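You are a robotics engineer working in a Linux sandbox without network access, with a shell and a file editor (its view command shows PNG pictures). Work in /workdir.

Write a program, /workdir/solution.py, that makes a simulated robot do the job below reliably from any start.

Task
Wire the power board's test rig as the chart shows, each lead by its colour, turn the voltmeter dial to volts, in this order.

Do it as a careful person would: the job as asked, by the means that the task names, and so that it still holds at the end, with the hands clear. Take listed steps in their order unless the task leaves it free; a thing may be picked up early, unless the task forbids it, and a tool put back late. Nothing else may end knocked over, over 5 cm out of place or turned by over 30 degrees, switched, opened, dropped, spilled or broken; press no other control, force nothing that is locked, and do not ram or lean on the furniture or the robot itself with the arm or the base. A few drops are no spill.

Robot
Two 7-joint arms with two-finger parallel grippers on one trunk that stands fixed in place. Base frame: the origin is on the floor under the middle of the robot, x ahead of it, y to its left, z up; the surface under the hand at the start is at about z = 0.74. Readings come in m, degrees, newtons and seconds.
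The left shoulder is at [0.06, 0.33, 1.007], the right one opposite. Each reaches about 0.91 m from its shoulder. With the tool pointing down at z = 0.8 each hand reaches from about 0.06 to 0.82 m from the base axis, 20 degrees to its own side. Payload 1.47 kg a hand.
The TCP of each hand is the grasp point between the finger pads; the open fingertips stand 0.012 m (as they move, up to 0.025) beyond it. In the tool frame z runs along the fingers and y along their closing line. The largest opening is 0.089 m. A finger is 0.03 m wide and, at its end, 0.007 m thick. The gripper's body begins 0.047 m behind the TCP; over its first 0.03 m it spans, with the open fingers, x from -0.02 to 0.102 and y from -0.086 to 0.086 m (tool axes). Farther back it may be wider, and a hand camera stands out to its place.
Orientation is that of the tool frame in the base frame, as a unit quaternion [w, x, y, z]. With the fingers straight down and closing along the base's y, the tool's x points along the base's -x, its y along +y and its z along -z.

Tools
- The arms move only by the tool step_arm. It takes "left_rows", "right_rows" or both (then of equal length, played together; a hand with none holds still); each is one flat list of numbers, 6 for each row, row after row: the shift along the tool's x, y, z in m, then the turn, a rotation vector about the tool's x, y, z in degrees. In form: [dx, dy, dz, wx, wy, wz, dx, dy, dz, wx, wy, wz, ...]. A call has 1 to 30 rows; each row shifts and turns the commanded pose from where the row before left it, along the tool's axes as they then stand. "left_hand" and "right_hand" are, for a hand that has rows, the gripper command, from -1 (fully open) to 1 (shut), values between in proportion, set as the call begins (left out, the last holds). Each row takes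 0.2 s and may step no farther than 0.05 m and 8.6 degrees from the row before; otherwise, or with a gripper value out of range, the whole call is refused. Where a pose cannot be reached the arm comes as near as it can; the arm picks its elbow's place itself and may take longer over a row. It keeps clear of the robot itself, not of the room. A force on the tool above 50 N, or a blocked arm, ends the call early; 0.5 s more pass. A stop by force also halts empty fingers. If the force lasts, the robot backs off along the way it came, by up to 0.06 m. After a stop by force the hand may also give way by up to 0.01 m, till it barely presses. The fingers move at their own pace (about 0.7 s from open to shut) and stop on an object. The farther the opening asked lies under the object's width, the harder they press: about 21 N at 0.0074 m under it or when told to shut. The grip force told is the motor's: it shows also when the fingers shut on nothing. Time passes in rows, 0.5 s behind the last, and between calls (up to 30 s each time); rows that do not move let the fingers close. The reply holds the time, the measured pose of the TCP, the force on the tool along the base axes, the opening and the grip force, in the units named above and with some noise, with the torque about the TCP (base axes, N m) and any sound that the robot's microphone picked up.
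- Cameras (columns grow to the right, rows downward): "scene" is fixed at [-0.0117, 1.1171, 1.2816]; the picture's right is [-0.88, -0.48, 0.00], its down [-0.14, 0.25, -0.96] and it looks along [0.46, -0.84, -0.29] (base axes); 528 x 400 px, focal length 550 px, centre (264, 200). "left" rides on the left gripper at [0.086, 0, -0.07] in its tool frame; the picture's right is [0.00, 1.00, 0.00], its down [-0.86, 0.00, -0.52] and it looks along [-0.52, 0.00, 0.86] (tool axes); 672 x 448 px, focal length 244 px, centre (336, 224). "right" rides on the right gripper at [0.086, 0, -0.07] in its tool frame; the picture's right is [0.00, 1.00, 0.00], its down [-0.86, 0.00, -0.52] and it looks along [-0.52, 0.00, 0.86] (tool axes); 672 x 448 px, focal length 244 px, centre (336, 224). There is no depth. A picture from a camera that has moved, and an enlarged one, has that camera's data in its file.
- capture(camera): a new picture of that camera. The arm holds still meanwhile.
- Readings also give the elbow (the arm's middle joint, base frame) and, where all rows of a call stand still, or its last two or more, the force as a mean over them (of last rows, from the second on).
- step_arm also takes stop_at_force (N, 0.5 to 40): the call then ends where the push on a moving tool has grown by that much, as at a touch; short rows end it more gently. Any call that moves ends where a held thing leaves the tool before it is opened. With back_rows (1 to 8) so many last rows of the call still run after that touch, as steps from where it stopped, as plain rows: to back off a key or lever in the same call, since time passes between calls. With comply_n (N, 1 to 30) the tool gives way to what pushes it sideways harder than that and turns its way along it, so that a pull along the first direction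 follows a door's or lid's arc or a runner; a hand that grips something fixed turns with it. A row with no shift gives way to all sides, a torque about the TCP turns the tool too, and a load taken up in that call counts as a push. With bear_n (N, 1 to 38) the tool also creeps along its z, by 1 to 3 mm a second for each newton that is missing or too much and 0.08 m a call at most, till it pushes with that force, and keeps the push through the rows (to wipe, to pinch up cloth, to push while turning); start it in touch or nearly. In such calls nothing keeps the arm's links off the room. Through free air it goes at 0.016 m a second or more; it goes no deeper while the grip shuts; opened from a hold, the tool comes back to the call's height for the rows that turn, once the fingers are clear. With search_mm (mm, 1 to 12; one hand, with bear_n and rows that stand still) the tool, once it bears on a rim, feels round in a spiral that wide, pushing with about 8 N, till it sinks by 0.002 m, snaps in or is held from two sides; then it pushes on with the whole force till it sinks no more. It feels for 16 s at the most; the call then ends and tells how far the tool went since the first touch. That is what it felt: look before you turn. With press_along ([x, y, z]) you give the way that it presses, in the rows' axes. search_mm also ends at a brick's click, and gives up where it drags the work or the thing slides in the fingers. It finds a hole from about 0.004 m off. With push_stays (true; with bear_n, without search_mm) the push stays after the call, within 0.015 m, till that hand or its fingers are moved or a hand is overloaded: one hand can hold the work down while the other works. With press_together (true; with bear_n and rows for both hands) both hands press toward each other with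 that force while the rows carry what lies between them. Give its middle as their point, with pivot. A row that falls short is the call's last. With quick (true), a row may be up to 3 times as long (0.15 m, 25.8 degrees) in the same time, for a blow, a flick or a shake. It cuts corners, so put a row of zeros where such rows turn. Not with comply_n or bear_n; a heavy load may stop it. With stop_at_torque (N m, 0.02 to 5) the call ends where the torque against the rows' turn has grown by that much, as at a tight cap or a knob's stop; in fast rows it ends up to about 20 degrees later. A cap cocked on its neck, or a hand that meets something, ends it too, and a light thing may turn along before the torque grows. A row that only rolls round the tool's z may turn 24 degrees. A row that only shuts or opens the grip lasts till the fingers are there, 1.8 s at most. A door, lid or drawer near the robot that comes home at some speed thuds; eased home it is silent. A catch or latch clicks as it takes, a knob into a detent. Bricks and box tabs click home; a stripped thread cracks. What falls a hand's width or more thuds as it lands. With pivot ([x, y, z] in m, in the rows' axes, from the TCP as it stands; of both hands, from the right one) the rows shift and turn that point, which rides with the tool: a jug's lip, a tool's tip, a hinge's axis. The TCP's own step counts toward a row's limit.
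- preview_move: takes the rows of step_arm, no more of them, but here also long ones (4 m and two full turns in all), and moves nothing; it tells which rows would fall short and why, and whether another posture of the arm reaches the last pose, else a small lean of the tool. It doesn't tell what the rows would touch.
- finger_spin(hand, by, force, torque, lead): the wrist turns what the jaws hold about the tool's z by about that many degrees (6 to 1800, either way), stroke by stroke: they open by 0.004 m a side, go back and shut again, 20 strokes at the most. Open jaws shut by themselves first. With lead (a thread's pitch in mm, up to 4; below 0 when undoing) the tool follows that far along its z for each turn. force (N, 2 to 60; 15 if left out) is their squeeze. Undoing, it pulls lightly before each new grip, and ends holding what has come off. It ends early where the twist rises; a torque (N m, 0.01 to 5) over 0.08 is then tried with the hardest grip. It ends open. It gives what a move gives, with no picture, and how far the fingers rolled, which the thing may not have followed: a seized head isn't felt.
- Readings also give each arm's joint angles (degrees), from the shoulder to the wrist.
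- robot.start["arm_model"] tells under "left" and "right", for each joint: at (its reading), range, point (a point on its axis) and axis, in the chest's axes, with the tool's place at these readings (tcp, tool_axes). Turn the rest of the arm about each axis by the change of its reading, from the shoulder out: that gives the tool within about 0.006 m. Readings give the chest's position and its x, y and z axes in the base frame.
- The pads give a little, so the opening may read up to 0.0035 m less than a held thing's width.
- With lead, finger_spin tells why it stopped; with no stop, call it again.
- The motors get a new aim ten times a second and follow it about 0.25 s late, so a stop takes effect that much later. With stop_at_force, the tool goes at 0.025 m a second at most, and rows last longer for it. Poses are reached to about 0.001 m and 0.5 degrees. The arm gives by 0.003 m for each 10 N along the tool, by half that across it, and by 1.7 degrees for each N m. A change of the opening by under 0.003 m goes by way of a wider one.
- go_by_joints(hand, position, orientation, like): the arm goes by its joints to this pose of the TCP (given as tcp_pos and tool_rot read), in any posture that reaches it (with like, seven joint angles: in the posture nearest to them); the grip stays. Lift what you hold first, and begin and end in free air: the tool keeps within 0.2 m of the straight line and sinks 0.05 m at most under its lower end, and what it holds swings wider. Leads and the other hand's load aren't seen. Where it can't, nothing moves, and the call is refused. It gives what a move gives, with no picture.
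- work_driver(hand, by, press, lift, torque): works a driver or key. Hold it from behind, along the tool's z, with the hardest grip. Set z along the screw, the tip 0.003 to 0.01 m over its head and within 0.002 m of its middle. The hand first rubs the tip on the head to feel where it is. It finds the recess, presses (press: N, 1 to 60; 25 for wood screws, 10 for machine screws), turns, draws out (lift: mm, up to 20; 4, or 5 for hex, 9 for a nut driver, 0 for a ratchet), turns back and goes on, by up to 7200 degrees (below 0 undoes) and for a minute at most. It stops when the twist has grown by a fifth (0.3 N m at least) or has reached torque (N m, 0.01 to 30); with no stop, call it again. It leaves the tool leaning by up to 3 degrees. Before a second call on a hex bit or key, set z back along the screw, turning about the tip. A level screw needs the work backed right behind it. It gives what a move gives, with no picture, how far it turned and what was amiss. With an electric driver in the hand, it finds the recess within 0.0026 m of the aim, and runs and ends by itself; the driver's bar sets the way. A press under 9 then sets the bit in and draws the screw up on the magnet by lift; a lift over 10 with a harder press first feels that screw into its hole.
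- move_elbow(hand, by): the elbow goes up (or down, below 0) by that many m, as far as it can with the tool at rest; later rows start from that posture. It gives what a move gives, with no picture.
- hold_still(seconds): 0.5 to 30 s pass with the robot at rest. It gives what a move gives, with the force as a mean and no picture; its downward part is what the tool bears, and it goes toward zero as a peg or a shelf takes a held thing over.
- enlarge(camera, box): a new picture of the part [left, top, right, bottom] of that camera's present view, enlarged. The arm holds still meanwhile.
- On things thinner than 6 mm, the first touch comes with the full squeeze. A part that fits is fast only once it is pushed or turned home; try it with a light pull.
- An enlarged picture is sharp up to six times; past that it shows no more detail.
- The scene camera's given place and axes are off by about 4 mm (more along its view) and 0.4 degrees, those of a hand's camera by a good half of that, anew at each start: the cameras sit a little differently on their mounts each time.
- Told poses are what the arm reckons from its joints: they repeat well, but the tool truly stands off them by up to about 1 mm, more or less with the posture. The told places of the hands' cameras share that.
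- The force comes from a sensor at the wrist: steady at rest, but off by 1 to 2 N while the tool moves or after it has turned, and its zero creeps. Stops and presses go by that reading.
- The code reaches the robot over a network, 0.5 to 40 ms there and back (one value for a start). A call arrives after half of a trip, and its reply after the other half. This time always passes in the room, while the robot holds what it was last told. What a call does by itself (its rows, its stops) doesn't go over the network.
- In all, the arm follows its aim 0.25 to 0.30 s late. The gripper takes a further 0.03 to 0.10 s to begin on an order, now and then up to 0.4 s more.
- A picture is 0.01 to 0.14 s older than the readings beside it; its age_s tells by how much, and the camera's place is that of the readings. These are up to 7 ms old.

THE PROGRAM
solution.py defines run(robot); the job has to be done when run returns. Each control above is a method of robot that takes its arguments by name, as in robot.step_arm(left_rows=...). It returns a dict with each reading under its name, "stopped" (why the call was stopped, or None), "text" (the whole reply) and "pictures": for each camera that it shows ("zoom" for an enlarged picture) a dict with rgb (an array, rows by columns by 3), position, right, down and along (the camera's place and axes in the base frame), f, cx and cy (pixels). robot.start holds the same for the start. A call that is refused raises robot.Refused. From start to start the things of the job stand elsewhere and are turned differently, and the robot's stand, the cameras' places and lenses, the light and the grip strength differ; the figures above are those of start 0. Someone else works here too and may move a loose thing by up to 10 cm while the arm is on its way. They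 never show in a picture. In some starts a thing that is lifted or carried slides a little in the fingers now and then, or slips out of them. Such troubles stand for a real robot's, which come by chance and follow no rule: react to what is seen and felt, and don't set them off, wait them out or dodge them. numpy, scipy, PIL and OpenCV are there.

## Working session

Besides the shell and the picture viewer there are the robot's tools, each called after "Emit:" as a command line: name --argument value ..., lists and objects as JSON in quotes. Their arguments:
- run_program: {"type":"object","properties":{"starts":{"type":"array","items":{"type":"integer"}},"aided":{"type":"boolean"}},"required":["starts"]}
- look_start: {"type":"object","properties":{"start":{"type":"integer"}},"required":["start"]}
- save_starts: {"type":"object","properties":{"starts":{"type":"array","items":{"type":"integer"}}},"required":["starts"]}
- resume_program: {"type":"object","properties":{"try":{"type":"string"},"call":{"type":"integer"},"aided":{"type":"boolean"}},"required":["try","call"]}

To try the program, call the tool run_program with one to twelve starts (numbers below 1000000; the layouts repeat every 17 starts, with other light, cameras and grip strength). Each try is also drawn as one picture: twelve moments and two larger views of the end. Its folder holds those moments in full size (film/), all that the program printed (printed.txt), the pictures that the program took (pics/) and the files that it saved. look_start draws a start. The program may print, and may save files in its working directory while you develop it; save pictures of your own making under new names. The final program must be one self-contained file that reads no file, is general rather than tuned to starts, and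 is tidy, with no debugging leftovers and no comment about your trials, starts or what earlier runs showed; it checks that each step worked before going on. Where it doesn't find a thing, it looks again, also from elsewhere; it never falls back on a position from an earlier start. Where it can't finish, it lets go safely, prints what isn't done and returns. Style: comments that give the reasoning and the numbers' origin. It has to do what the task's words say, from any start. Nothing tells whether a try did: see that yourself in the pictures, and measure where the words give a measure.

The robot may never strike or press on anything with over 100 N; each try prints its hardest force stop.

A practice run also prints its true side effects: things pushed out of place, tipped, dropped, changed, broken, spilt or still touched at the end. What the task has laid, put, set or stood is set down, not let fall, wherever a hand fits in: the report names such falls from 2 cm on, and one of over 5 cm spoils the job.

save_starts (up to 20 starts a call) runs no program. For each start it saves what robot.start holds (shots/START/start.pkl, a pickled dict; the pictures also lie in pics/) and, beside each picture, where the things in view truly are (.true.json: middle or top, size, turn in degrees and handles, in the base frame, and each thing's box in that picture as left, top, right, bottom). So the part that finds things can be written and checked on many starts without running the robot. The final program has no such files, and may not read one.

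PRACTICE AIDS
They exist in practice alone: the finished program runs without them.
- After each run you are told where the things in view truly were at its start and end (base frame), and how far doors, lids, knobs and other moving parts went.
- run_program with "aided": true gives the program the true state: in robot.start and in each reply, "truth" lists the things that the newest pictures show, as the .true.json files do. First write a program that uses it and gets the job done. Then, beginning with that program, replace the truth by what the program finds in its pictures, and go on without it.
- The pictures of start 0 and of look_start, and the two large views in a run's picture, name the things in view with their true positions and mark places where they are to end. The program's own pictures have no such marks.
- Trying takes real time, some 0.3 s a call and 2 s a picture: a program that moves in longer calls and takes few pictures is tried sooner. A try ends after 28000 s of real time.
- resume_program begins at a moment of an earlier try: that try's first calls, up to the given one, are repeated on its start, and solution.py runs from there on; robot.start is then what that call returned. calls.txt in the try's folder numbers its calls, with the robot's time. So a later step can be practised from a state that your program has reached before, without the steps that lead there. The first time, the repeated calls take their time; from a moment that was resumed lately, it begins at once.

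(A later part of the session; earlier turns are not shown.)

```bash
cd /workdir && cat src/55_grips.py src/60_plan.py
```

```text
# ---------------------------------------------------------------- where a hand can grip

PINCH = 0.019            # from the TCP to a lying plug's axis, with the fingertips on the table
FINGER_HALF_WIDTH, FINGER_THICKNESS = 0.015, 0.0087      # the latter with its pad
LEAN = 6.0               # for plugging in: it keeps the gripper's body off the lamp's bulb
REACH = 0.70             # from the shoulder to the wrist, seen from above, with the fingers down
PLUG_NODES = (BODY + 0.6, BODY + 1.2)    # fingers here don't stand out before the body
CABLE_NODES = range(CABLE + 1, NODES - CABLE - 1)
# Corners of the hand (ahead of, beside and over the pinch): fingers, knuckles, body, block, camera.
HAND_OUTLINE = np.array([[0.015, 0.025, 0], [-0.015, 0.025, 0], [0.015, 0.063, 0.06], [-0.015, 0.063, 0.06],
                         [0.038, 0.056, 0.066], [-0.038, 0.056, 0.066], [0.06, 0.04, 0.104], [-0.11, 0.035, 0.075]])


def hand_pose(place, height, yaw, lean):
    """The TCP's pose that puts the pinch at this place and height."""
    axes = tool_axes(yaw, lean)
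    return np.r_[place, height] - PINCH * axes[:, 2], axes


def farthest(yaw, lean):
    """The x up to which the pinch may go. The boxes are up to 0.1 m high; the bulb stands 0.025 m back."""
    ahead, beside, over = HAND_OUTLINE.T
    facing = heading(np.asarray(yaw)[..., None])
    out = (ahead - over * np.sin(np.radians(lean))) * facing[..., 0] + beside * np.abs(facing[..., 1])
    return (np.where(over < 0.1, -0.004, 0.018) - out).min(-1)


def wound(hand, yaw, laps=0):
    """The yaw as the wrist winds to it. Inward it goes little way, outward so far that a second lap begins."""
    return SIDE[hand] * ((SIDE[hand] * yaw + 160) % 360 - 160 + 360 * laps)


def facing_at(chains, node):
    """Place of a node, and the yaw from there toward the chain's first pin."""
    return at_nodes(chains, node), yaw_of(at_nodes(chains, node - 1.2) - at_nodes(chains, node + 0.8))


FINE = np.arange(0, NODES - 0.9, 0.5)


def outline(lead, chains=None):
    """A lead as (x, y, radius) every 5 mm; where it hangs, its place is less sure and the fingers are thicker."""
    radii = RADII + 0.003 * (lead.heights() > 0.01)
    chains = lead.chain if chains is None else chains
    return at_nodes(np.concatenate([chains, 0 * chains[..., :1] + radii[:, None]], -1), FINE)


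def gaps(place, yaw, opening, things):
    """How far each (x, y, radius) stays from the fingers and the space between them."""
    to, facing = things[..., :2] - place[..., None, :], heading(yaw)[..., None, :]
    along = np.abs((to * facing).sum(-1)) - FINGER_HALF_WIDTH
    across = np.abs((to * facing[..., ::-1] * [-1, 1]).sum(-1)) - opening / 2 - FINGER_THICKNESS
    inside = np.minimum(np.maximum(along, across), 0)
    return np.hypot(np.maximum(along, 0), np.maximum(across, 0)) + inside - things[..., 2]


def doubt(margin, spread):
    """The chance that a margin, known to about this spread, is in truth used up."""
    return 0.5 - 0.5 * np.tanh(margin / spread)


@dataclass
class Grip:
    lead: Lead
    node: float
    hand: str
    laps: int
    place: np.ndarray
    yaw: float
    lean: float
    opening: float
    risk: float = 0.0
    pinned: bool = False     # whether something lies over the plug's front or close to it

    @property
    def thickness(self):
        return 2 * np.interp(self.node, np.arange(NODES), RADII)

    @property
    def ahead(self):
        """The yaw that faces the sockets in this grip's lap of the wrist."""
        return wound(self.hand, 0.0, self.laps)

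    def way_to(self, place, yaw, count=8):
        """(x, y, yaw) along a straight way that gives way to the boxes where the hand turns near them."""
        way = np.linspace([*self.place, self.yaw], [*place, yaw], count + 1)[1:]
        way[:, 0] = np.minimum(way[:, 0], farthest(way[:, 2], self.lean))
        return way

    def before(self, socket, gap):
        """The pinch's place with the pin's tip this far before the socket."""
        return socket[:2] - [self.node * LINK + gap, 0]

    def way_to_socket(self, socket):
        """Back and along at x = -0.1, where the wired cables are well down, then up to the socket."""
        back = np.array([min(self.place[0], -0.1), self.place[1], self.yaw])
        along = replace(self, place=back[:2]).way_to([-0.1, socket[1]], self.ahead)
        return np.vstack([back, along, [*self.before(socket, 0.02), self.ahead]])


# ---------------------------------------------------------------- how a lead follows the hand

BENDING_LENGTH = 0.1     # over which the cable bends against its own friction
PLUG_FRICTION = 5.0      # of a body's node, in those of a cable's node
SET_SHARE = 0.9          # of a bend that the cable has taken on for good
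AIR = 0.6                # a cable lifted by h (m) is off the table for this times the root of h


def drag(grip, ways, lift, let_go):
    """The lead's chain after the hand has gone each of these ways, and let go if so: a rod with dry friction.

    The unknowns are the links' angles and the held node's place, so the rod can't stretch. In each stage
    it moves so that friction's work and the bending energy are least together (reweighted least squares)."""
    lead, node, nodes = grip.lead, int(round(grip.node)), np.arange(NODES)
    links = np.diff(lead.chain, axis=0)
    lengths = np.linalg.norm(links, axis=1)[:, None]
    first = np.r_[lead.chain[node], np.unwrap(np.radians(yaw_of(links)))]
    spans = np.column_stack([np.ones((NODES, 2)), (nodes[:-1] < nodes[:, None]) * 1.0 - (nodes[:-1] < node)])
    joints, rigid = np.diff(np.eye(NODES + 1)[2:], axis=0), RADII[1:-1] > 0.003
    stiffness = np.where(rigid, 300, 1) * BENDING_LENGTH ** 3 / LINK ** 2
    bending = (joints.T * stiffness) @ joints
    at_rest = (joints @ first * np.where(rigid, 1, SET_SHARE) * stiffness) @ joints
    wired = (nodes < CABLE) & (lead.homes[0] is not None) | (nodes[::-1] < CABLE) & (lead.homes[1] is not None)
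    ways = np.concatenate([np.zeros((len(ways), 1, 3)), ways - [*grip.place, grip.yaw]], 1)
    ways = np.stack([ways[:, :-1] + share * np.diff(ways, axis=1) for share in (0.5, 1.0)], 2).reshape(len(ways), -1, 3)
    state, chains = np.tile(first, (len(ways), 1)), np.tile(lead.chain, (len(ways), 1, 1))
    for stage in range(ways.shape[1] + 3 * let_go):
        holding, moved = stage < ways.shape[1], ways[:, min(stage, ways.shape[1] - 1)]
        held = holding * np.r_[1e9, 1e9, 1e3 * np.isin(nodes[:-1], (node - 1, node))]
        aim = first + np.column_stack([moved[:, :2], np.radians(moved[:, [2] * (NODES - 1)])])
        in_air = holding & (np.abs(nodes - node) * LINK < AIR * np.sqrt(lift)) | (lead.heights() > 0.007)
        friction = np.where(in_air, 0.03, np.where(RADII > 0.005, PLUG_FRICTION, 1.0))
        before, slips = np.where(wired[:, None], lead.chain, chains), np.full(chains.shape[:2], 0.005)
        for _ in range(5):
            steps = heading(np.degrees(state[:, 2:])) * lengths
            sideways = np.concatenate([np.tile(np.eye(2), (len(ways), 1, 1)), steps[..., ::-1] * [-1, 1]], 1)
            pulls = spans.T * np.where(wired, 2e5, friction / np.maximum(slips, 0.0005))[:, None]
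            slope = (pulls @ (chains - before) * sideways).sum(2) + state @ bending - at_rest + held * (state - aim)
            curvature = pulls @ spans * (sideways @ np.swapaxes(sideways, 1, 2)) + bending + np.diag(held)
            change = np.linalg.solve(curvature, slope[..., None])[..., 0]
            state = state - change / np.maximum(np.abs(change).max(1, keepdims=True) / 0.6, 1)
            chains = state[:, None, :2] + spans[:, 2:] @ (heading(np.degrees(state[:, 2:])) * lengths)
            slips = np.linalg.norm(chains - before, axis=2)
    return chains


# ---------------------------------------------------------------- what to do next
# Risks and costs are weighed against one more move of a hand, which counts 1.

CARRY_LIFT, SHIFT_LIFT = 0.047, 0.022    # over the hanging cables; over a lying plug
SNUG = 0.017                             # the least opening that goes down round a plug
SAFE = 0.5                               # a grip of less risk is likelier to work than not


@dataclass
class Step:
    """Wiring one plug, which takes its lead from one state to another."""
    start: int
    end: int
    lead: Lead       # turned so that this plug comes first
    socket: int
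    track: np.ndarray


class Bench:
    """The leads as last seen, and what the hands can do with them."""

    def __init__(self, table, leads, sockets, wiring, shoulders, failures):
        self.table, self.leads, self.sockets, self.wiring = table, leads, sockets, wiring
        self.shoulders, self.failures = shoulders, failures

    def leeway(self, hand, place, yaw, lean):
        """The margin (m; a degree counts 2 mm) to the end of the arm's reach and of its wrist's turn.

        From the arm's own bearing the last joint turns the hand 3 to 353 degrees outward; the elbow adds 25."""
        to = place - self.shoulders[hand]
        wrist = np.linalg.norm(to - 0.28 * np.sin(np.radians(lean)) * heading(yaw), axis=-1)
        outward = SIDE[hand] * (yaw - yaw_of(to))
        return np.min([REACH - wrist, wrist - 0.17, 0.002 * (outward + 25), 0.002 * (378 - outward)], 0)

    def arms_for(self, *sockets):
        """The (hand, laps of its wrist) that reach any of these sockets; failing that, the nearest."""
        places = self.sockets[list(sockets), :2] - [0.02, 0]
        margins = {(hand, laps): self.leeway(hand, places, wound(hand, 0.0, laps), LEAN).max()
                   for hand in HANDS for laps in (0, 1)}
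        return [arm for arm, margin in margins.items() if margin >= min(0.0, max(margins.values()))]

    def loose_ends(self, lead):
        """The lead turned so that each loose plug comes first, with the sockets that it may go to."""
        return [(turned, [socket for socket in self.wiring[lead.colour] if socket not in lead.homes])
                for turned in (lead, lead.flipped()) if turned.homes[0] is None]

    def others(self, lead):
        return [each for each in self.leads if each.colour != lead.colour]

    def blamed(self, lead, places):
        """How much has lately come to nothing with this lead at these places."""
        return sum(weight * (np.linalg.norm(places - where, axis=-1) < 0.02)
                   for colour, where, weight in self.failures if colour == lead.colour)

    def hook_cost(self, lead, over):
        """A lead that runs under another and is carried back over it hooks it and drags it along.

        That costs little while both have slack, and the farther apart their sockets are, the less they have."""
        middles = [self.sockets[list(self.wiring[each.colour]), 1].mean() for each in (lead, over)]
        return 0.1 + 5 * (middles[0] - middles[1]) ** 2

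    def beside(self, lead, node):
        """All that fingers at this node have to miss. A trace that has run twice along one cable is no second one."""
        own, far = outline(lead), np.abs(FINE - node) > 6
        far &= ~meets(own[:, :2], resampled(own[~far], 100), 0.0025) | (own[:, 2] > 0.003)
        return np.vstack([own[far]] + [outline(each) for each in self.others(lead)])

    def grips(self, lead, nodes, arms, lean):
        """The best grip at each of these nodes for each arm, best first. With a lean it faces the pin."""
        grips = []
        for node in nodes:
            things, (place, along) = self.beside(lead, node), facing_at(lead.chain, node)
            pinned = meets(lead.chain[:2], things, 0.013).any()
            skews = np.tile([0, -10, 10] if lean else [0, -10, 10, -20, 20], 1 if lean else 2)
            yaws = along + skews + 180 * (np.arange(len(skews)) >= 5)
            own = outline(lead)[np.abs(FINE - node) <= 1.5]
            openings = 2 * (np.abs((own[:, :2] - place) @ heading(yaws + 90).T) + own[:, 2:]).max(0) + 0.005
            room = gaps(place, yaws, openings[:, None], things).min(1)
            risks = doubt(room, 0.002) + doubt(farthest(yaws, lean) - place[0], 0.002) + 0.006 * np.abs(skews)
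            hidden = lead.shows[round(node)] < 0.55
            risks += self.blamed(lead, place) + hidden + (not self.table.inside(place, 0.005))
            for hand, laps in arms:
                wrists = wound(hand, yaws, laps)
                total = risks + doubt(self.leeway(hand, place, wrists, lean) + 0.004, 0.002)
                # A grip for shifting is best where the wrist can still turn both ways.
                total += 0.0003 * np.abs(SIDE[hand] * wrists - (0 if lean else 70))
                total += 0.05 * np.linalg.norm(place - self.shoulders[hand])
                best = total.argmin()
                grips.append(Grip(lead, node, hand, laps, place, wrists[best], lean,
                                  openings[best] + np.clip(room[best], 0, 0.007), total[best], pinned))
        return sorted(grips, key=lambda grip: grip.risk)

    def out_of_reach(self, chains, sockets, spread):
        """For the first plug of these chains: the chance that no hand can take it to a socket, and by how much."""
        place, yaw = facing_at(chains, PLUG_NODES[0])
        margin = np.max([np.minimum(self.leeway(hand, place, wound(hand, yaw + skew, laps), LEAN),
                                    farthest(yaw + skew, LEAN) - place[..., 0] + 0.005)
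                         for hand, laps in self.arms_for(*sockets) for skew in (-10, 0, 10)], 0)
        return doubt(margin, spread), np.maximum(-margin, 0)

    @staticmethod
    def covered(chains, things, spread):
        """For the first plug of these chains: the chance that these things are in the fingers' way."""
        return doubt(gaps(*facing_at(chains, PLUG_NODES[0]), SNUG, things).min(-1), spread)

    def futures(self, lead):
        """All that may become of a lead as it is wired, and the steps between these states."""
        states, steps = [lead], []
        for number, state in enumerate(states):
            for turned, sockets in self.loose_ends(state):
                place, yaw = facing_at(turned.chain, PLUG_NODES[0])
                grip = Grip(turned, PLUG_NODES[0], HANDS[0], 0, place, yaw, LEAN, SNUG)
                ways = np.array([[*grip.way_to_socket(socket), [*grip.before(socket, -PIN), 0.0]]
                                 for socket in self.sockets[sockets]])
                for socket, way, chain in zip(sockets, ways, drag(grip, ways, CARRY_LIFT, False)):
                    track = resampled(np.vstack([place, way[:, :2]]), 70)
                    steps.append(Step(number, len(states), turned, socket, track))
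                    states.append(replace(turned, chain=chain, homes=(socket, turned.homes[1])))
        return states, steps

    def step_costs(self, mine, step, outlines, axes):
        """The chance that a step finds its plug hindered, and its effort, for all states of the other leads.

        For each lead, outlines holds its states' shapes, and axes their numbers along an axis of its own."""
        lead = step.lead
        moved = np.linalg.norm(self.leads[mine].chain[[BODY, -1 - BODY]] - lead.chain[BODY], axis=1).min()
        spread = 0.002 + min(0.02, 0.3 * moved) + 0.004 * (step.start > 0)     # what is dragged is less sure
        free = 1 - self.covered(lead.chain, outline(lead)[FINE > 10], spread)
        free *= 1 - 0.6 * self.out_of_reach(lead.chain, [step.socket], spread)[0]
        effort = 0.4 * np.linalg.norm(lead.chain[0] - self.sockets[step.socket, :2])
        for number, (theirs, shapes, state) in enumerate(zip(self.leads, outlines, axes)):
            if number != mine:
                free = free * (1 - self.covered(lead.chain, shapes, spread + 0.015 * (state.ravel() > 0)))[state]
                hooks = np.array([meets(step.track, each).any() and meets(lead.chain, each).any() for each in shapes])
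                # What moves later lies on top; if both have moved by then, either may.
                on_top = np.where(state > 0, 0.5 if step.start else 1, len(lead.under(theirs)) > 0)
                effort = effort + hooks[state] * on_top * self.hook_cost(lead, theirs)
        return 1 - free, effort

    def next_plugs(self):
        """Each (grip, socket) to go on with, best first; a grip may be too risky to use as things lie.

        A wired cable covers plugs that are still loose, so the order matters. Dynamic programming
        over the states of all leads finds the order with the fewest plugs to be freed first."""
        states, steps = zip(*map(self.futures, self.leads))
        axes = np.ix_(*(range(len(own)) for own in states))
        outlines = [np.array([outline(state) for state in own]) for own in states]
        loose = sum(np.array([None in state.homes for state in own])[axis] for own, axis in zip(states, axes))
        steps = [(mine, step, *self.step_costs(mine, step, outlines, axes))
                 for mine, own in enumerate(steps) for step in own]
        to_go, later = np.where(loose > 0, np.inf, 0.0), 0.97      # a later trouble may yet not come
        for _ in range(2 * len(self.leads)):
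            for mine, step, hindered, effort in steps:
                here, there = ((slice(None),) * mine + (slice(n, n + 1),) for n in (step.start, step.end))
                to_go[here] = np.minimum(to_go[here], hindered + effort + later * to_go[there])
        choices = []
        for mine, step, hindered, effort in steps:
            if step.start == 0:
                grip = self.grips(step.lead, PLUG_NODES, self.arms_for(step.socket), LEAN)[0]
                grip.risk += not step.lead.found[0]
                now = np.ravel(effort)[0] + (grip.risk if grip.risk < SAFE else max(np.ravel(hindered)[0], 0.7))
                after = tuple(step.end * (np.arange(len(axes)) == mine))
                choices.append((now + later * to_go[after], grip, step.socket))
        note("  plan", [(g.lead.colour, s, round(float(g.risk), 2), round(float(v), 2)) for v, g, s in sorted(choices, key=lambda c: c[0])[:4]])  #DBG
        return [choice[1:] for choice in sorted(choices, key=lambda choice: choice[0])]

    def hindrance(self, mover, chains, wanted, socket):
        """How much the wanted plug is hindered, and how much all other loose ones, if mover lies as these chains."""
        costs = np.zeros((2, len(chains)))
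        for lead in [mover] + self.others(mover):
            for turned, sockets in self.loose_ends(lead):
                chief = lead.colour == wanted.colour and np.allclose(turned.chain[0], wanted.chain[0])
                trouble = min(self.blamed(lead, at_nodes(turned.chain, PLUG_NODES[0])), 0.6)
                if lead is mover:
                    own = chains if turned is lead else chains[:, ::-1]
                    things = [outline(turned, own)[:, FINE > 10]] + [outline(each) for each in self.others(mover)]
                    chance, short = self.out_of_reach(own, [socket] if chief else sockets, 0.015)
                    cost = 0.7 * chance + 3 * short + sum(self.covered(own, each, 0.012) for each in things)
                    cost += 1.5 * ~self.table.inside(own[:, BODY], 0.03)
                    cost += 6 * np.maximum(self.table.beyond_edges(own[:, BODY]).max(-1), 0)
                    # A plug that failed where it lies, or isn't made out there, has to get away.
                    stays = doubt(np.linalg.norm(own[:, BODY] - turned.chain[BODY], axis=1) - 0.03, 0.01)
                    cost += (trouble + (not turned.found[0])) * stays
                    cost += sum(self.hook_cost(lead, each) * (0.3 + 4 * trouble) * meets(own, outline(each)).any(1)
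                                for each in self.others(lead) if len(lead.under(each)))
                else:
                    cost = self.covered(turned.chain, outline(mover, chains), 0.012)
                    cost += self.hook_cost(lead, mover) * (0.3 + 4 * trouble) * meets(chains, outline(lead)).any(1)
                costs[int(not chief)] += cost
        return costs

    def shift_grips(self, mover, middle, count):
        """So many safe grips along a lead, as near to this node as may be."""
        first, last = 0 if mover.found[0] else 10, NODES - (0 if mover.found[1] else 10)     # the rest is a guess
        nodes = [n for n in (PLUG_NODES[0], *CABLE_NODES, NODES - 1 - PLUG_NODES[0])
                 if first <= n < last and mover.heights()[int(n)] < 0.007]
        grips, chosen = self.grips(mover, nodes, [(hand, 0) for hand in HANDS], 0.0), []
        for grip in sorted(grips, key=lambda each: each.risk + 0.015 * abs(each.node - middle)):
            if grip.risk < SAFE and all(abs(grip.node - each.node) > 3 for each in chosen):
                chosen.append(grip)
        return chosen[:count]

    def shift_ways(self, grip, chance):
        """Random ways for this grip that the hand can go, and the wired end of its lead allows."""
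        places = grip.place + heading(chance.uniform(0, 360, 600)) * 0.03 * 14 ** chance.uniform(size=(600, 1))
        yaws = grip.yaw + chance.normal(0, 35, 600)
        if grip.node < 12 and grip.lead.homes[0] is None:      # half of them turn its plug toward the sockets
            yaws[::2] -= wrap(facing_at(grip.lead.chain, BODY)[1])
        fit = (self.leeway(grip.hand, places, yaws, 0.0) > 0.005) & self.table.inside(places, 0.04)
        fit &= places[:, 0] < np.minimum(farthest(yaws, 0.0), -0.06)
        for home, links in zip(grip.lead.homes, (grip.node, NODES - 1 - grip.node)):
            if home is not None:
                fit &= np.linalg.norm(places - self.sockets[home, :2] + [0.06, 0], axis=1) < 0.85 * (links - 7) * LINK
        return np.array([grip.way_to(place, yaw, 5) for place, yaw in zip(places[fit][:70], yaws[fit])])

    def side_effects(self, grip, ways, chains):
        """The cost of each way for its length, for cable left over the edge and for what it does to other leads."""
        ends = ways[:, -1]
        track, swept = np.linspace(grip.place, ends[:, :2], 40), np.linspace(grip.lead.chain, chains, 16)[3:]
        cost = 0.5 * np.linalg.norm(ends[:, :2] - grip.place, axis=1) + 0.0005 * np.abs(ends[:, 2] - grip.yaw)
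        cost += 0.02 * ((~self.table.inside(chains, 0.0)).sum(1) - (~self.table.inside(grip.lead.chain, 0.0)).sum())
        for each in self.others(grip.lead):
            cost += 0.15 * doubt(gaps(ends[:, :2], ends[:, 2], grip.opening, outline(each)).min(1), 0.004)
            if len(grip.lead.under(each)):      # carried over it, it hooks it
                cost += (0.4 + self.hook_cost(grip.lead, each)) * meets(track, outline(each), 0.01).any(0)
            if any(home is not None for home in each.homes):      # it slips under where the other hangs
                cost += 0.3 * meets(swept, each.chain[each.heights() > 0.012], 0.012).any((0, 2))
        return cost

    def shifts(self, wanted, socket, chance):
        """(cost, grip, way) of moves that help this plug to its socket: of its lead, or of one that is in its way."""
        options = []
        for mover in [wanted] + self.others(wanted):
            room = gaps(*facing_at(wanted.chain, PLUG_NODES[0]), SNUG, outline(mover))
            if mover is wanted:
                middle = 0
            elif room.min() < 0.004:
                middle = FINE[room.argmin()]
            elif len(wanted.under(mover)):
                middle = np.linalg.norm(mover.chain - wanted.chain[wanted.under(mover)[0]], axis=1).argmin()
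            else:
                continue
            now = self.hindrance(mover, mover.chain[None], wanted, socket)
            for grip in self.shift_grips(mover, middle, 6 if mover is wanted else 3):
                ways = self.shift_ways(grip, chance)
                if not len(ways):
                    continue
                chains = drag(grip, ways, SHIFT_LIFT, True)
                chief, rest = self.hindrance(mover, chains, wanted, socket) - now
                costs = chief + 0.3 * rest + self.side_effects(grip, ways, chains) + grip.risk
                costs += 0.004 * abs(grip.node - middle)     # the farther the grip, the less sure the forecast
                helps = chief < -0.25
                if helps.any():
                    best = np.where(helps, costs, np.inf).argmin()
                    options.append((costs[best], grip, ways[best]))
                    grip.foreseen = chains[best]  #DBG
        note("  shifts", wanted.colour, [(g.lead.colour, g.node, g.hand[0], round(float(g.risk), 2), round(float(v), 2)) for v, g, *_ in sorted(options, key=lambda c: c[0])[:5]])  #DBG
        return options
```

```bash
cd /workdir && ls runs | tail -15 && for d in runs/019_*; do grep -n -B9 "not plugged in" $d/log.txt | cut -c1-330; done
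```

```text
018_start33
018_start34
018_start35
019_start36
019_start37
019_start38
019_start39
019_start40
019_start41
019_start42
019_start43
019_start44
019_start45
019_start46
019_start47
176-  touch 0.4
177-  330.7 r [-100.9 -229.    26.7] yaw 38 F[0.0, 0.0, 0.1] o23.7 j[ 120  -36 -108  -62 -157] 
178-  331.7 r [-100.9 -229.    26.7] yaw 38 F[-0.1, -0.2, 0.4] o11.8 j[ 120  -36 -108  -62 -157] 
179-  344.6 r [-63.5 -10.3  73.8] yaw 0 F[1.0, -0.6, 0.3] o11.8 j[ 169  -42 -120  -52 -106] 
180-  346.4 r [-51.7 -10.8  62.6] yaw 0 F[0.2, -0.2, -0.1] o11.8 j[ 168  -46 -119  -56 -105] 
181-  348.9 r [-41.5 -10.6  63.3] yaw 0 F[-1.0, -0.5, 0.7] o11.8 j[ 169  -47 -120  -56 -106] stopped in row 8 : changed by as much as was asked; the commanded pose now lies on the row's line, as far along as the tool got
182-  352.0 r [-33.6 -10.7  64.1] yaw 0 F[-0.6, -0.1, -0.7] o11.5 j[ 170  -49 -120  -54 -108] the right tool went since the first touch: [0.0075, -0.0005, 0.0012] stopped in row 2 : it sank and bears again, or is held from two sides; the commanded pose is now the 
183-  369.2 r [-28.3  -8.1  61.3] yaw -1 F[-7.5, -0.7, -2.1] o11.5 j[ 174  -52 -120  -55 -107] the right tool went since the first touch: [0.0051, 0.0025, -0.0028]
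184-  depth [-0.7 -2.7  1.4] False
185:  FAIL not plugged in
237-  450.9 r [ -65.  -152.5   26.5] yaw 29 F[-0.3, -0.2, 0.4] o23.9 j[  14   46   18  -18 -170] 
238-  452.0 r [ -64.9 -152.6   26.5] yaw 29 F[0.2, 0.0, 0.3] o12.1 j[  14   46   18  -18 -170] 
239-  459.7 r [ -58.4 -103.4   73.6] yaw -0 F[-0.4, -0.1, 0.3] o12.1 j[  24   48   14  -16 -138] 
240-  461.4 r [ -44.2 -102.5   63. ] yaw 0 F[-0.3, 0.1, -0.1] o12.1 j[  24   52   13  -16 -140] 
241-  462.6 r [ -45.2 -103.1   62.9] yaw -0 F[0.4, -0.1, 0.3] o12.1 j[  24   51   13  -16 -139] 
242-  464.7 r [ -37.  -102.5   63. ] yaw -0 F[-0.6, -0.4, 0.9] o12.1 j[  24   54   13  -17 -140] stopped in row 8 : changed by as much as was asked; the commanded pose now lies on the row's line, as far along as the tool got
243-  467.6 r [ -29.7 -102.4   64.8] yaw 0 F[-1.4, -0.2, -0.2] o12.1 j[  24   57   13  -16 -142] the right tool went since the first touch: [0.0067, 0.0001, 0.0019] stopped in row 2 : it sank and bears again, or is held from two sides; the commanded pose is now the m
244-  484.6 r [ -26.3 -101.1   63.1] yaw 0 F[-4.7, 2.7, -3.9] o12.1 j[  27   64   12  -17 -142] the right tool went since the first touch: [0.0034, 0.0013, -0.0017]
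245-  depth [ 3.4 -1.9 -0.6] False
246:  FAIL not plugged in
```

```bash
cd /workdir && cat src/10_geometry.py src/20_calibrate.py src/30_rig.py src/40_read.py src/45_dial.py
```

```text
import contextlib
import itertools
from dataclasses import dataclass, replace

import cv2
import numpy as np
from scipy import ndimage, optimize
from scipy.spatial import cKDTree
from scipy.spatial.transform import Rotation

HANDS = ("left", "right")
SIDE = {"left": 1, "right": -1}
X, Y, Z = np.eye(3)


class Trouble(Exception):
    """A step that the job depends on can't be done."""


# ---------------------------------------------------------------- geometry

def turn(axis, degrees):
    return Rotation.from_rotvec(np.radians(degrees) * axis).as_matrix()


def tool_axes(yaw=0.0, lean=0.0):
    """Fingers down with the camera behind them, tips leaning ahead by lean, all turned by yaw."""
    return turn(Z, yaw) @ turn(Y, -lean) @ np.diag([-1.0, 1.0, -1.0])


def heading(yaw):
    return np.stack([np.cos(np.radians(yaw)), np.sin(np.radians(yaw))], -1)


def yaw_of(vector):
    return np.degrees(np.arctan2(vector[..., 1], vector[..., 0]))


def wrap(degrees):
    return (degrees + 180.0) % 360.0 - 180.0


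def unit(vector):
    return vector / (np.linalg.norm(vector, axis=-1, keepdims=True) + 1e-12)


def local(points, origin, yaw):
    """Table points as (along, across) of a line through origin."""
    c, s = heading(yaw)
    return (points - origin) @ np.array([[c, -s], [s, c]])


def corners(xs, ys, zs):
    return np.array(list(itertools.product(xs, ys, zs)))


@dataclass
class View:
    """A picture with its pinhole camera; the rows of axes are its right, down and along."""
    rgb: np.ndarray
    position: np.ndarray
    axes: np.ndarray
    lens: np.ndarray

    @classmethod
    def of(cls, picture):
        # The told centre counts from the picture's corner, array indices from a pixel's middle.
        f, cx, cy = picture["f"], picture["cx"] - 0.5, picture["cy"] - 0.5
        axes = Rotation.from_matrix([picture[k] for k in ("right", "down", "along")]).as_matrix()
        return cls(np.asarray(picture["rgb"]), np.array(picture["position"], float), axes,
                   np.array([[f, 0, cx], [0, f, cy], [0, 0, 1.0]]))

    def remounted(self, error):
        """With the mount's error put right: a shift (m) and a turn (rad) in the camera's axes."""
        axes = Rotation.from_rotvec(error[3:]).as_matrix().T @ self.axes
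        return View(self.rgb, self.position + error[:3] @ self.axes, axes, self.lens)

    def within(self, origin, axes):
        """The same view in a frame that has this origin and these axes (as columns)."""
        return View(self.rgb, (self.position - origin) @ axes, self.axes @ axes, self.lens)

    def project(self, points):
        seen = (np.asarray(points) - self.position) @ (self.lens @ self.axes).T
        return seen[..., :2] / seen[..., 2:]

    def onto_level(self, points, z):
        """Where the lines of sight through these points meet the height z."""
        rays = points - self.position
        return self.position + rays * ((z - self.position[2]) / rays[..., 2])[..., None]

    def flatten(self, origin, across, down, size):
        """The picture laid on a plane, with a mask of what it covers.

        origin is the first pixel's place, across and down are one pixel's steps."""
        warp = self.lens @ self.axes @ np.column_stack([across, down, origin - self.position])
        flat = cv2.warpPerspective(self.rgb.astype(np.float32), warp, size, borderMode=cv2.BORDER_REPLICATE,
                                   flags=cv2.INTER_CUBIC | cv2.WARP_INVERSE_MAP)
        seen = cv2.warpPerspective(np.ones(self.rgb.shape[:2], np.uint8), warp, size,
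                                   flags=cv2.INTER_NEAREST | cv2.WARP_INVERSE_MAP)
        columns, rows = np.arange(size[0]), np.arange(size[1])[:, None]
        ahead = warp[2, 0] * columns + warp[2, 1] * rows + warp[2, 2] > 0
        return np.maximum(flat, 0.0), (seen > 0) & ahead


def peaks(score, least, apart):
    """Local maxima as (column, row, score), refined by a parabola to a part of a pixel."""
    top = (score == cv2.dilate(score, np.ones((apart, apart), np.uint8))) & (score > least)
    found = []
    for row, column in np.argwhere(top[1:-1, 1:-1]) + 1:
        lines = score[row, column - 1:column + 2], score[row - 1:row + 2, column]
        du, dv = ((a - c) / (2 * (a - 2 * b + c) - 1e-9) for a, b, c in lines)
        found.append((column + du, row + dv, score[row, column]))
    return found


# ---------------------------------------------------------------- camera mounts

# Straight edges of the wide open +y finger that the hand's camera sees against the background, in
# the tool frame, as measured on the gripper: its end, the pad's end, the pad's far side, its back.
FINGER_EDGES = np.array([
    [[0.01387, 0.05190, 0.01174], [0.01387, 0.04790, 0.01174]],
    [[0.00900, 0.04458, 0.01042], [-0.01100, 0.04458, 0.01042]],
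    [[-0.01404, 0.04442, 0.00600], [-0.01404, 0.04442, -0.02200]],
    [[0.01387, 0.05305, -0.00400], [0.01387, 0.05305, 0.00900]]])
MOUNT_SPREAD = np.array([0.004] * 3 + [np.radians(0.2)] * 3)    # how far a camera may sit off


class Mount:
    """How a hand's camera sits off its told place, from views of its own fingers (tool frame).

    The fingers are black, so the brightest of several pictures shows them on a clean ground."""

    def __init__(self, views):
        grey = np.max([v.rgb.max(2) for v in views], 0).astype(float)
        self.told = View(grey, np.mean([v.position for v in views], 0), views[0].axes, views[0].lens)
        edges = np.concatenate([FINGER_EDGES, FINGER_EDGES[:, ::-1] * [1, -1, 1]])
        self.points = np.linspace(edges[:, 0], edges[:, 1], 10, axis=1).reshape(-1, 3)
        along = unit(self.told.project(edges[:, 1]) - self.told.project(edges[:, 0]))
        self.outward = out = np.repeat(along[:, ::-1] * [-1, 1], 10, axis=0)

        def brightness(pixels):
            return ndimage.map_coordinates(grey, [pixels[..., 1], pixels[..., 0]], order=1, mode="nearest")

        # A first shift: the one that puts dark inside the outline and bright outside it.
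        shifts = np.array(list(itertools.product(np.arange(-0.014, 0.0141, 0.001), repeat=3)))
        pixels = self.told.project(self.points - (shifts @ self.told.axes)[:, None])
        contrast = np.log((brightness(pixels + 2 * out) + 20) / (brightness(pixels - 2 * out) + 20))
        self.error = np.r_[shifts[contrast.mean(1).argmax()], 0, 0, 0]
        for reach in (4.0, 2.5):
            pixels, steps = self.camera().project(self.points), np.linspace(-reach, reach, 33)
            rise = np.diff(brightness(pixels[:, None] + steps[:, None] * out[:, None]), axis=1)
            rise = np.maximum(rise, 0) ** 3 + 1e-9
            self.found = pixels + out * (rise @ (steps[1:] + steps[:-1]) / 2 / rise.sum(1))[:, None]
            fit = optimize.least_squares(self.misfit, self.error, x_scale=MOUNT_SPREAD, loss="soft_l1")
            self.error = fit.x
        self.sure = np.median(np.abs(fit.fun)) < 0.6

    def camera(self):
        return self.told.remounted(self.error)

    def misfit(self, error):
        off = ((self.told.remounted(error).project(self.points) - self.found) * self.outward).sum(1)
        # Blur and gamma move all edges outward alike, and the ten points of an edge share its error.
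        return np.r_[(off - np.median(off)) / 0.7, error / MOUNT_SPREAD]


# ---------------------------------------------------------------- the rig
# The rig frame has the row of sockets along its y, centred, and x = 0 in their faces; z is the base's.

SOCKET_RADIUS = 0.009   # the black disc round each hole
SOCKET_HEIGHT = 0.042   # of the holes over the table, as the boxes are built


def discs_on_plane(view, x, y_range, z_range, pixel):
    """Black discs of a socket's size on an upright plane, as rows of (x, y, z, score)."""
    origin = np.array([x, y_range[1], z_range[1]])
    size = int((y_range[1] - y_range[0]) / pixel), int((z_range[1] - z_range[0]) / pixel)
    flat, seen = view.flatten(origin, -Y * pixel, -Z * pixel, size)
    half = int(0.012 / pixel)
    radius = np.hypot(*np.mgrid[-half:half + 1, -half:half + 1])
    disc = np.clip(radius - SOCKET_RADIUS / pixel + 0.5, 0, 1).astype(np.float32)
    grey = flat.max(2)
    score = cv2.matchTemplate(grey, disc, cv2.TM_CCOEFF_NORMED)
    inside, outside = (cv2.matchTemplate(grey, k / k.sum(), cv2.TM_CCORR) for k in (1 - disc, disc))
    whole = cv2.erode(seen.astype(np.uint8), np.ones(disc.shape, np.uint8))[half:-half, half:-half] > 0
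    score[~whole | (inside > 0.75 * outside)] = 0
    return np.array([[x, origin[1] - (u + half) * pixel, origin[2] - (v + half) * pixel, s]
                     for u, v, s in peaks(score, 0.6, 2 * half + 1)]).reshape(-1, 4)


def find_socket_row(views):
    """Rough places of the sockets from two views, by trying planes over the arms' whole reach."""
    matches = []
    for x in np.arange(0.40, 0.90, 0.005):
        a, b = (discs_on_plane(v, x, (-0.7, 0.7), (0.68, 0.92), 0.0015) for v in views)
        gap = np.abs(a[:, None] - b[None, :])
        matches += [(a[i] + b[j]) / 2 for i, j in np.argwhere((gap[..., 1] < 0.004) & (gap[..., 2] < 0.008))]
    matches, best = np.array(matches).reshape(-1, 4), np.zeros((0, 4))
    for yaw, anchor in itertools.product(sorted(range(-20, 21), key=abs), matches):
        in_row = matches[(np.abs((matches - anchor)[:, :2] @ heading(yaw)) < 0.006)
                         & (np.abs(matches[:, 2] - anchor[2]) < 0.005)]
        in_row = in_row[np.argsort(in_row[:, 1])]
        in_row = in_row[np.r_[True, np.diff(in_row[:, 1]) > 0.02]]
        if len(in_row) > len(best):
            best = in_row
    return best[:, :3]


def row_frame(sockets):
    """Origin and axes of the frame that a row of sockets spans."""
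    slope, x = np.polyfit(sockets[:, 1], sockets[:, 0], 1)
    y = (sockets[:, 1].min() + sockets[:, 1].max()) / 2
    return np.array([x + slope * y, y, 0.0]), turn(Z, -np.degrees(np.arctan(slope)))


def measure_sockets(shots, mounts, height):
    """The sockets from left to right, adjusted together with both mounts to all (hand, told view)."""
    sightings = []
    for number, (hand, told) in enumerate(shots):
        view = told.remounted(mounts[hand].error)
        sightings += [[number, *view.project(disc[:3]), *disc[:3]]
                      for disc in discs_on_plane(view, 0.0, (-0.6, 0.6), (height - 0.02, height + 0.02), 0.0005)
                      if disc[3] > 0.75 and unit(disc[:3] - view.position)[0] > 0.5]
    sightings = np.array(sorted(sightings, key=lambda s: -s[4])).reshape(-1, 6)
    groups = np.split(sightings, np.nonzero(np.diff(sightings[:, 4]) < -0.015)[0] + 1)
    groups = [g for g in groups if len(g) >= 3]
    if len(groups) < 4:
        return np.zeros((0, 3))
    sightings = np.vstack(groups)
    which = np.repeat(np.arange(len(groups)), [len(g) for g in groups])

    def misfit(p):
        errors, sockets = dict(zip(HANDS, p[:12].reshape(2, 6))), p[12:].reshape(-1, 3)
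        parts = [mounts[hand].misfit(errors[hand]) for hand in HANDS]
        for number, (hand, told) in enumerate(shots):
            mine = sightings[:, 0] == number
            points = sockets[which[mine]]
            metres = np.linalg.norm(points - told.position, axis=1)[:, None] / told.lens[0, 0]
            off = told.remounted(errors[hand]).project(points) - sightings[mine, 1:3]
            parts.append((off * metres / 0.001).ravel())     # the arm's own 1 mm is the noise here
        return np.concatenate(parts)

    start = np.r_[mounts["left"].error, mounts["right"].error, np.ravel([g[:, 3:].mean(0) for g in groups])]
    fit = optimize.least_squares(misfit, start, x_scale=0.001, loss="soft_l1", max_nfev=15).x
    mounts["left"].error, mounts["right"].error = fit[:6], fit[6:12]
    return fit[12:].reshape(-1, 3)


# ---------------------------------------------------------------- colours and print

COLOURS = ("red", "yellow", "green", "blue", "black")
HUES = (0.0, 49.0, 135.0, 220.0)     # of the first four, in degrees


def colour_of(ratio, dark=0.48):
    """Index in COLOURS, or -1, for pixels given as their ratio to a grey or white ground."""
    hue, saturation, value = np.moveaxis(cv2.cvtColor(ratio.astype(np.float32), cv2.COLOR_RGB2HSV), -1, 0)
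    off = np.abs(wrap(hue[..., None] - HUES))
    index = off.argmin(-1)
    # Yellow has to be stronger than the others, since the table's stains are a pale brown.
    coloured = (off.min(-1) < 30) & (saturation > np.array([0.35, 0.42, 0.3, 0.33])[index]) & (value > 0.25)
    return np.where(coloured, index, np.where((value < dark) & (saturation < 0.45), 4, -1))


def ink_of(flat, stroke):
    """How much darker than its surroundings each pixel is, from 0 to 1, for strokes up to that wide."""
    grey = flat.max(2)
    return 1 - (grey + 1) / (cv2.morphologyEx(grey, cv2.MORPH_CLOSE, np.ones((stroke, stroke), np.uint8)) + 1)


@dataclass
class Word:
    box: np.ndarray      # left, top, right, bottom
    ink: np.ndarray

    @property
    def middle(self):
        return (self.box[:2] + self.box[2:] - 1) / 2

    def likeness(self, other):
        """Correlation of two words brought to one size, less their difference in shape."""
        a, b = (cv2.GaussianBlur(cv2.resize(w.ink, (96, 24), interpolation=cv2.INTER_AREA), (0, 0), 1.5)
                for w in (self, other))
        shape = self.ink.shape[0] * other.ink.shape[1] / (self.ink.shape[1] * other.ink.shape[0])
        return np.corrcoef(a.ravel(), b.ravel())[0, 1] - abs(np.log(shape))

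    @classmethod
    def typeset(cls, text):
        sheet = np.zeros((80, 60 * len(text)), np.uint8)
        cv2.putText(sheet, text, (10, 60), cv2.FONT_HERSHEY_SIMPLEX, 2.0, 255, 7, cv2.LINE_AA)
        left, top, width, height = cv2.boundingRect(sheet)
        return cls(np.array([0, 0, width, height]), sheet[top:top + height, left:left + width] / np.float32(255))


def words_in(ink, lowest, highest):
    """Words from left to right: capitals of a height in this range, side by side on one line."""
    stats = cv2.connectedComponentsWithStats((ink > 0.33).astype(np.uint8))[2][1:]
    boxes = []
    for left, top, width, height, area in stats[np.argsort(stats[:, 0])]:
        if not lowest <= height <= highest or area < 0.2 * width * height:
            continue
        for box in boxes:
            # Letters stand up to 0.2 of their height apart, words 0.38 or more.
            if abs(top - box[1]) < 0.3 * height and left - box[2] < 0.29 * height:
                box[1:] = min(box[1], top), max(box[2], left + width), max(box[3], top + height)
                break
        else:
            boxes.append([left, top, left + width, top + height])
    return [Word(np.array(b), ink[b[1]:b[3], b[0]:b[2]].astype(np.float32))
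            for b in boxes if b[2] - b[0] > 0.5 * (b[3] - b[1])]     # a lone upright stroke is part of a frame


class Legend:
    """The words printed on the boxes: each socket's own label, and the title of its box."""

    def __init__(self, views, sockets):
        gaps = -np.diff(sockets[:, 1])
        self.box = np.r_[0, np.cumsum(gaps > 1.4 * np.median(gaps))]     # a wide gap begins the next box
        self.labels, self.titles = [[] for _ in sockets], [[] for _ in range(self.box[-1] + 1)]
        pixel, level = 0.0004, sockets[:, 2].mean()
        self.level = level
        origin = np.array([0.0, sockets[0, 1] + 0.04, level + 0.07])
        size = int((origin[1] - sockets[-1, 1] + 0.04) / pixel), int(0.06 / pixel)    # ends over the discs
        for view in views:
            flat, seen = view.flatten(origin, -Y * pixel, -Z * pixel, size)
            for word in words_in(ink_of(flat, 15) * seen, 0.009 / pixel, 0.0155 / pixel):
                y, z = origin[1:] - word.middle * pixel
                nearest = np.abs(sockets[:, 1] - y).argmin()
                if z - level > 0.026:
                    self.titles[self.box[nearest]].append(word)
                elif abs(sockets[nearest, 1] - y) < 0.003:     # a label cut by the picture's edge is off centre
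                    self.labels[nearest].append(word)

    def title_likeness(self, word):
        return np.array([max(map(word.likeness, words), default=-1) for words in self.titles])

    def socket_named(self, title, label):
        """The socket that two words of the chart name, or None unless it fits well and best by far."""
        fits = np.array([self.title_likeness(title)[self.box],
                         [max(map(label.likeness, words), default=-1) for words in self.labels]])
        second, best = np.argsort(fits.sum(0))[-2:]
        return best if fits[:, best].min() > 0.55 and (fits[:, best] - fits[:, second]).sum() > 0.15 else None


CHART_X = 0.19      # the chart stands behind the boxes; its distance only sets the scale of the print


def read_chart(view, legend):
    """The rows of the chart as {(colour, 0 or 1 for the bar's end): socket}."""
    level = legend.level
    flat, seen = view.flatten(np.array([CHART_X, 0.45, level + 0.55]), -Y * 0.001, -Z * 0.001, (900, 550))
    paper = cv2.morphologyEx(flat, cv2.MORPH_CLOSE, np.ones((31, 1), np.uint8))
    ratio = (flat + 1) / (paper + 1)
    # No letter or frame holds a solid bar of 60 x 4 mm.
    bars = cv2.morphologyEx(((ratio.min(2) < 0.55) & seen).astype(np.uint8), cv2.MORPH_OPEN, np.ones((5, 61), np.uint8))
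    ink, ends = ink_of(flat, 11) * seen, {}
    for left, top, width, height, _ in cv2.connectedComponentsWithStats(bars)[2][1:]:
        row = top + height // 2
        colour = colour_of(np.median(ratio[row, left:left + width], 0)[None, None])[0, 0]
        words = words_in(ink[max(row - 15, 0):row + 16], 11, 27)
        before = [w for w in words if left - 200 < w.box[0] and w.box[2] < left - 3]
        after = [w for w in words if left + width + 3 < w.box[0] and w.box[2] < left + width + 200]
        for end, pair in enumerate((before[-2:], after[:2])):
            whole = len(pair) == 2 and seen[row, max(pair[0].box[0] - 10, 0):pair[1].box[2] + 10].all()
            socket = legend.socket_named(*pair) if whole and colour >= 0 else None
            if socket is not None:
                ends[COLOURS[colour], end] = int(socket)
    return ends


# ---------------------------------------------------------------- the dial

DIAL_RADIUS = 0.018
DIAL_HEIGHT = 0.018      # of the grip bar's top over the meter's
POINTER_OFFSET = 0.0095  # from the dial's axis to the middle of the white stripe on the bar


def from_above(view, middle, half, pixel):
    """A level square of the view with the rig's x upward, and the function that gives a pixel's place."""
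    origin, size = middle + [half, half, 0], int(2 * half / pixel)
    flat, seen = view.flatten(origin, -Y * pixel, -X * pixel, (size, size))
    return flat, seen, lambda pixels: origin - pixel * np.asarray(pixels) @ np.array([Y, X])


def find_pointer(view, middle):
    """Middle and yaw of the white stripe on a black knob, as seen on the level of middle; or None."""
    pixel = 0.0004
    flat, seen, place = from_above(view, middle, 0.09, pixel)
    half = int(1.3 * DIAL_RADIUS / pixel)
    disc = (np.hypot(*np.mgrid[-half:half + 1, -half:half + 1]) > 0.92 * DIAL_RADIUS / pixel).astype(np.float32)
    plain = cv2.morphologyEx(flat.max(2), cv2.MORPH_OPEN, np.ones((15, 15), np.uint8))    # takes the stripe off
    _, score, _, (left, top) = cv2.minMaxLoc(cv2.matchTemplate(plain, disc, cv2.TM_CCOEFF_NORMED))
    white = (flat.min(2) * seen)[top:top + 2 * half + 1, left:left + 2 * half + 1]
    white = cv2.morphologyEx(white, cv2.MORPH_TOPHAT, np.ones((15, 15), np.uint8))
    _, labels = cv2.connectedComponents((white > 0.55 * white.max()).astype(np.uint8))
    if score < 0.6 or labels.max() == 0:
        return None
    stripe = place(np.argwhere(labels == np.bincount(labels.ravel())[1:].argmax() + 1)[:, ::-1] + [left, top])
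    spreads, directions = np.linalg.eigh(np.cov(stripe[:, :2].T))
    axis = view.onto_level(place([left + half, top + half]), middle[2] - 0.7 * DIAL_HEIGHT)    # at the knob's skirt
    outward = (stripe.mean(0) - axis)[:2] @ directions[:, 1]
    if not 0.012 < np.sqrt(12 * spreads[1]) < 0.020:     # the stripe is 16 mm long
        return None
    return stripe.mean(0), yaw_of(directions[:, 1] * np.sign(outward))


def measure_dial(views, guess):
    """The top of the dial's axis, the pointer's yaw and that of the VOLTS mark; or None."""
    pointers = [find_pointer(view, guess) for view in views]
    if None in pointers or abs(wrap(pointers[0][1] - pointers[1][1])) > 5:
        return None
    levels = guess[2] + np.arange(-0.03, 0.03, 0.0002)
    a, b = (view.onto_level(point[None], levels) for view, (point, _) in zip(views, pointers))
    meet = np.linalg.norm(a - b, axis=1).argmin()
    pointer = yaw_of(sum(heading(yaw) for _, yaw in pointers))
    centre = (a[meet] + b[meet]) / 2 - POINTER_OFFSET * np.r_[heading(pointer), 0]
    for view in views if np.linalg.norm(a[meet] - b[meet]) < 0.003 else ():
        flat, seen, place = from_above(view, centre - DIAL_HEIGHT * Z, 0.09, 0.0004)
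        ink, volts = ink_of(flat, 11) * seen, Word.typeset("VOLTS")
        word = max(words_in(ink, 0.008 / 0.0004, 0.013 / 0.0004), key=volts.likeness, default=None)
        if word is None or volts.likeness(word) < 0.35:
            continue
        # The word's own tick lies 0.022 to 0.028 m from the axis, beside the word's nearer end.
        ends = (place([[word.box[0], word.middle[1]], [word.box[2], word.middle[1]]]) - centre)[:, :2]
        yaws = yaw_of(min(ends, key=np.linalg.norm)) + np.arange(-15, 15.1, 0.5)
        ticks = (0.09 - np.linspace(0.024, 0.028, 9)[:, None, None] * heading(yaws)) / 0.0004
        dark = ndimage.map_coordinates(ink, np.moveaxis(ticks, -1, 0), order=1).min(0)
        if dark.max() > 0.3:
            return centre, pointer, np.average(yaws, weights=dark ** 4)
    return None
```

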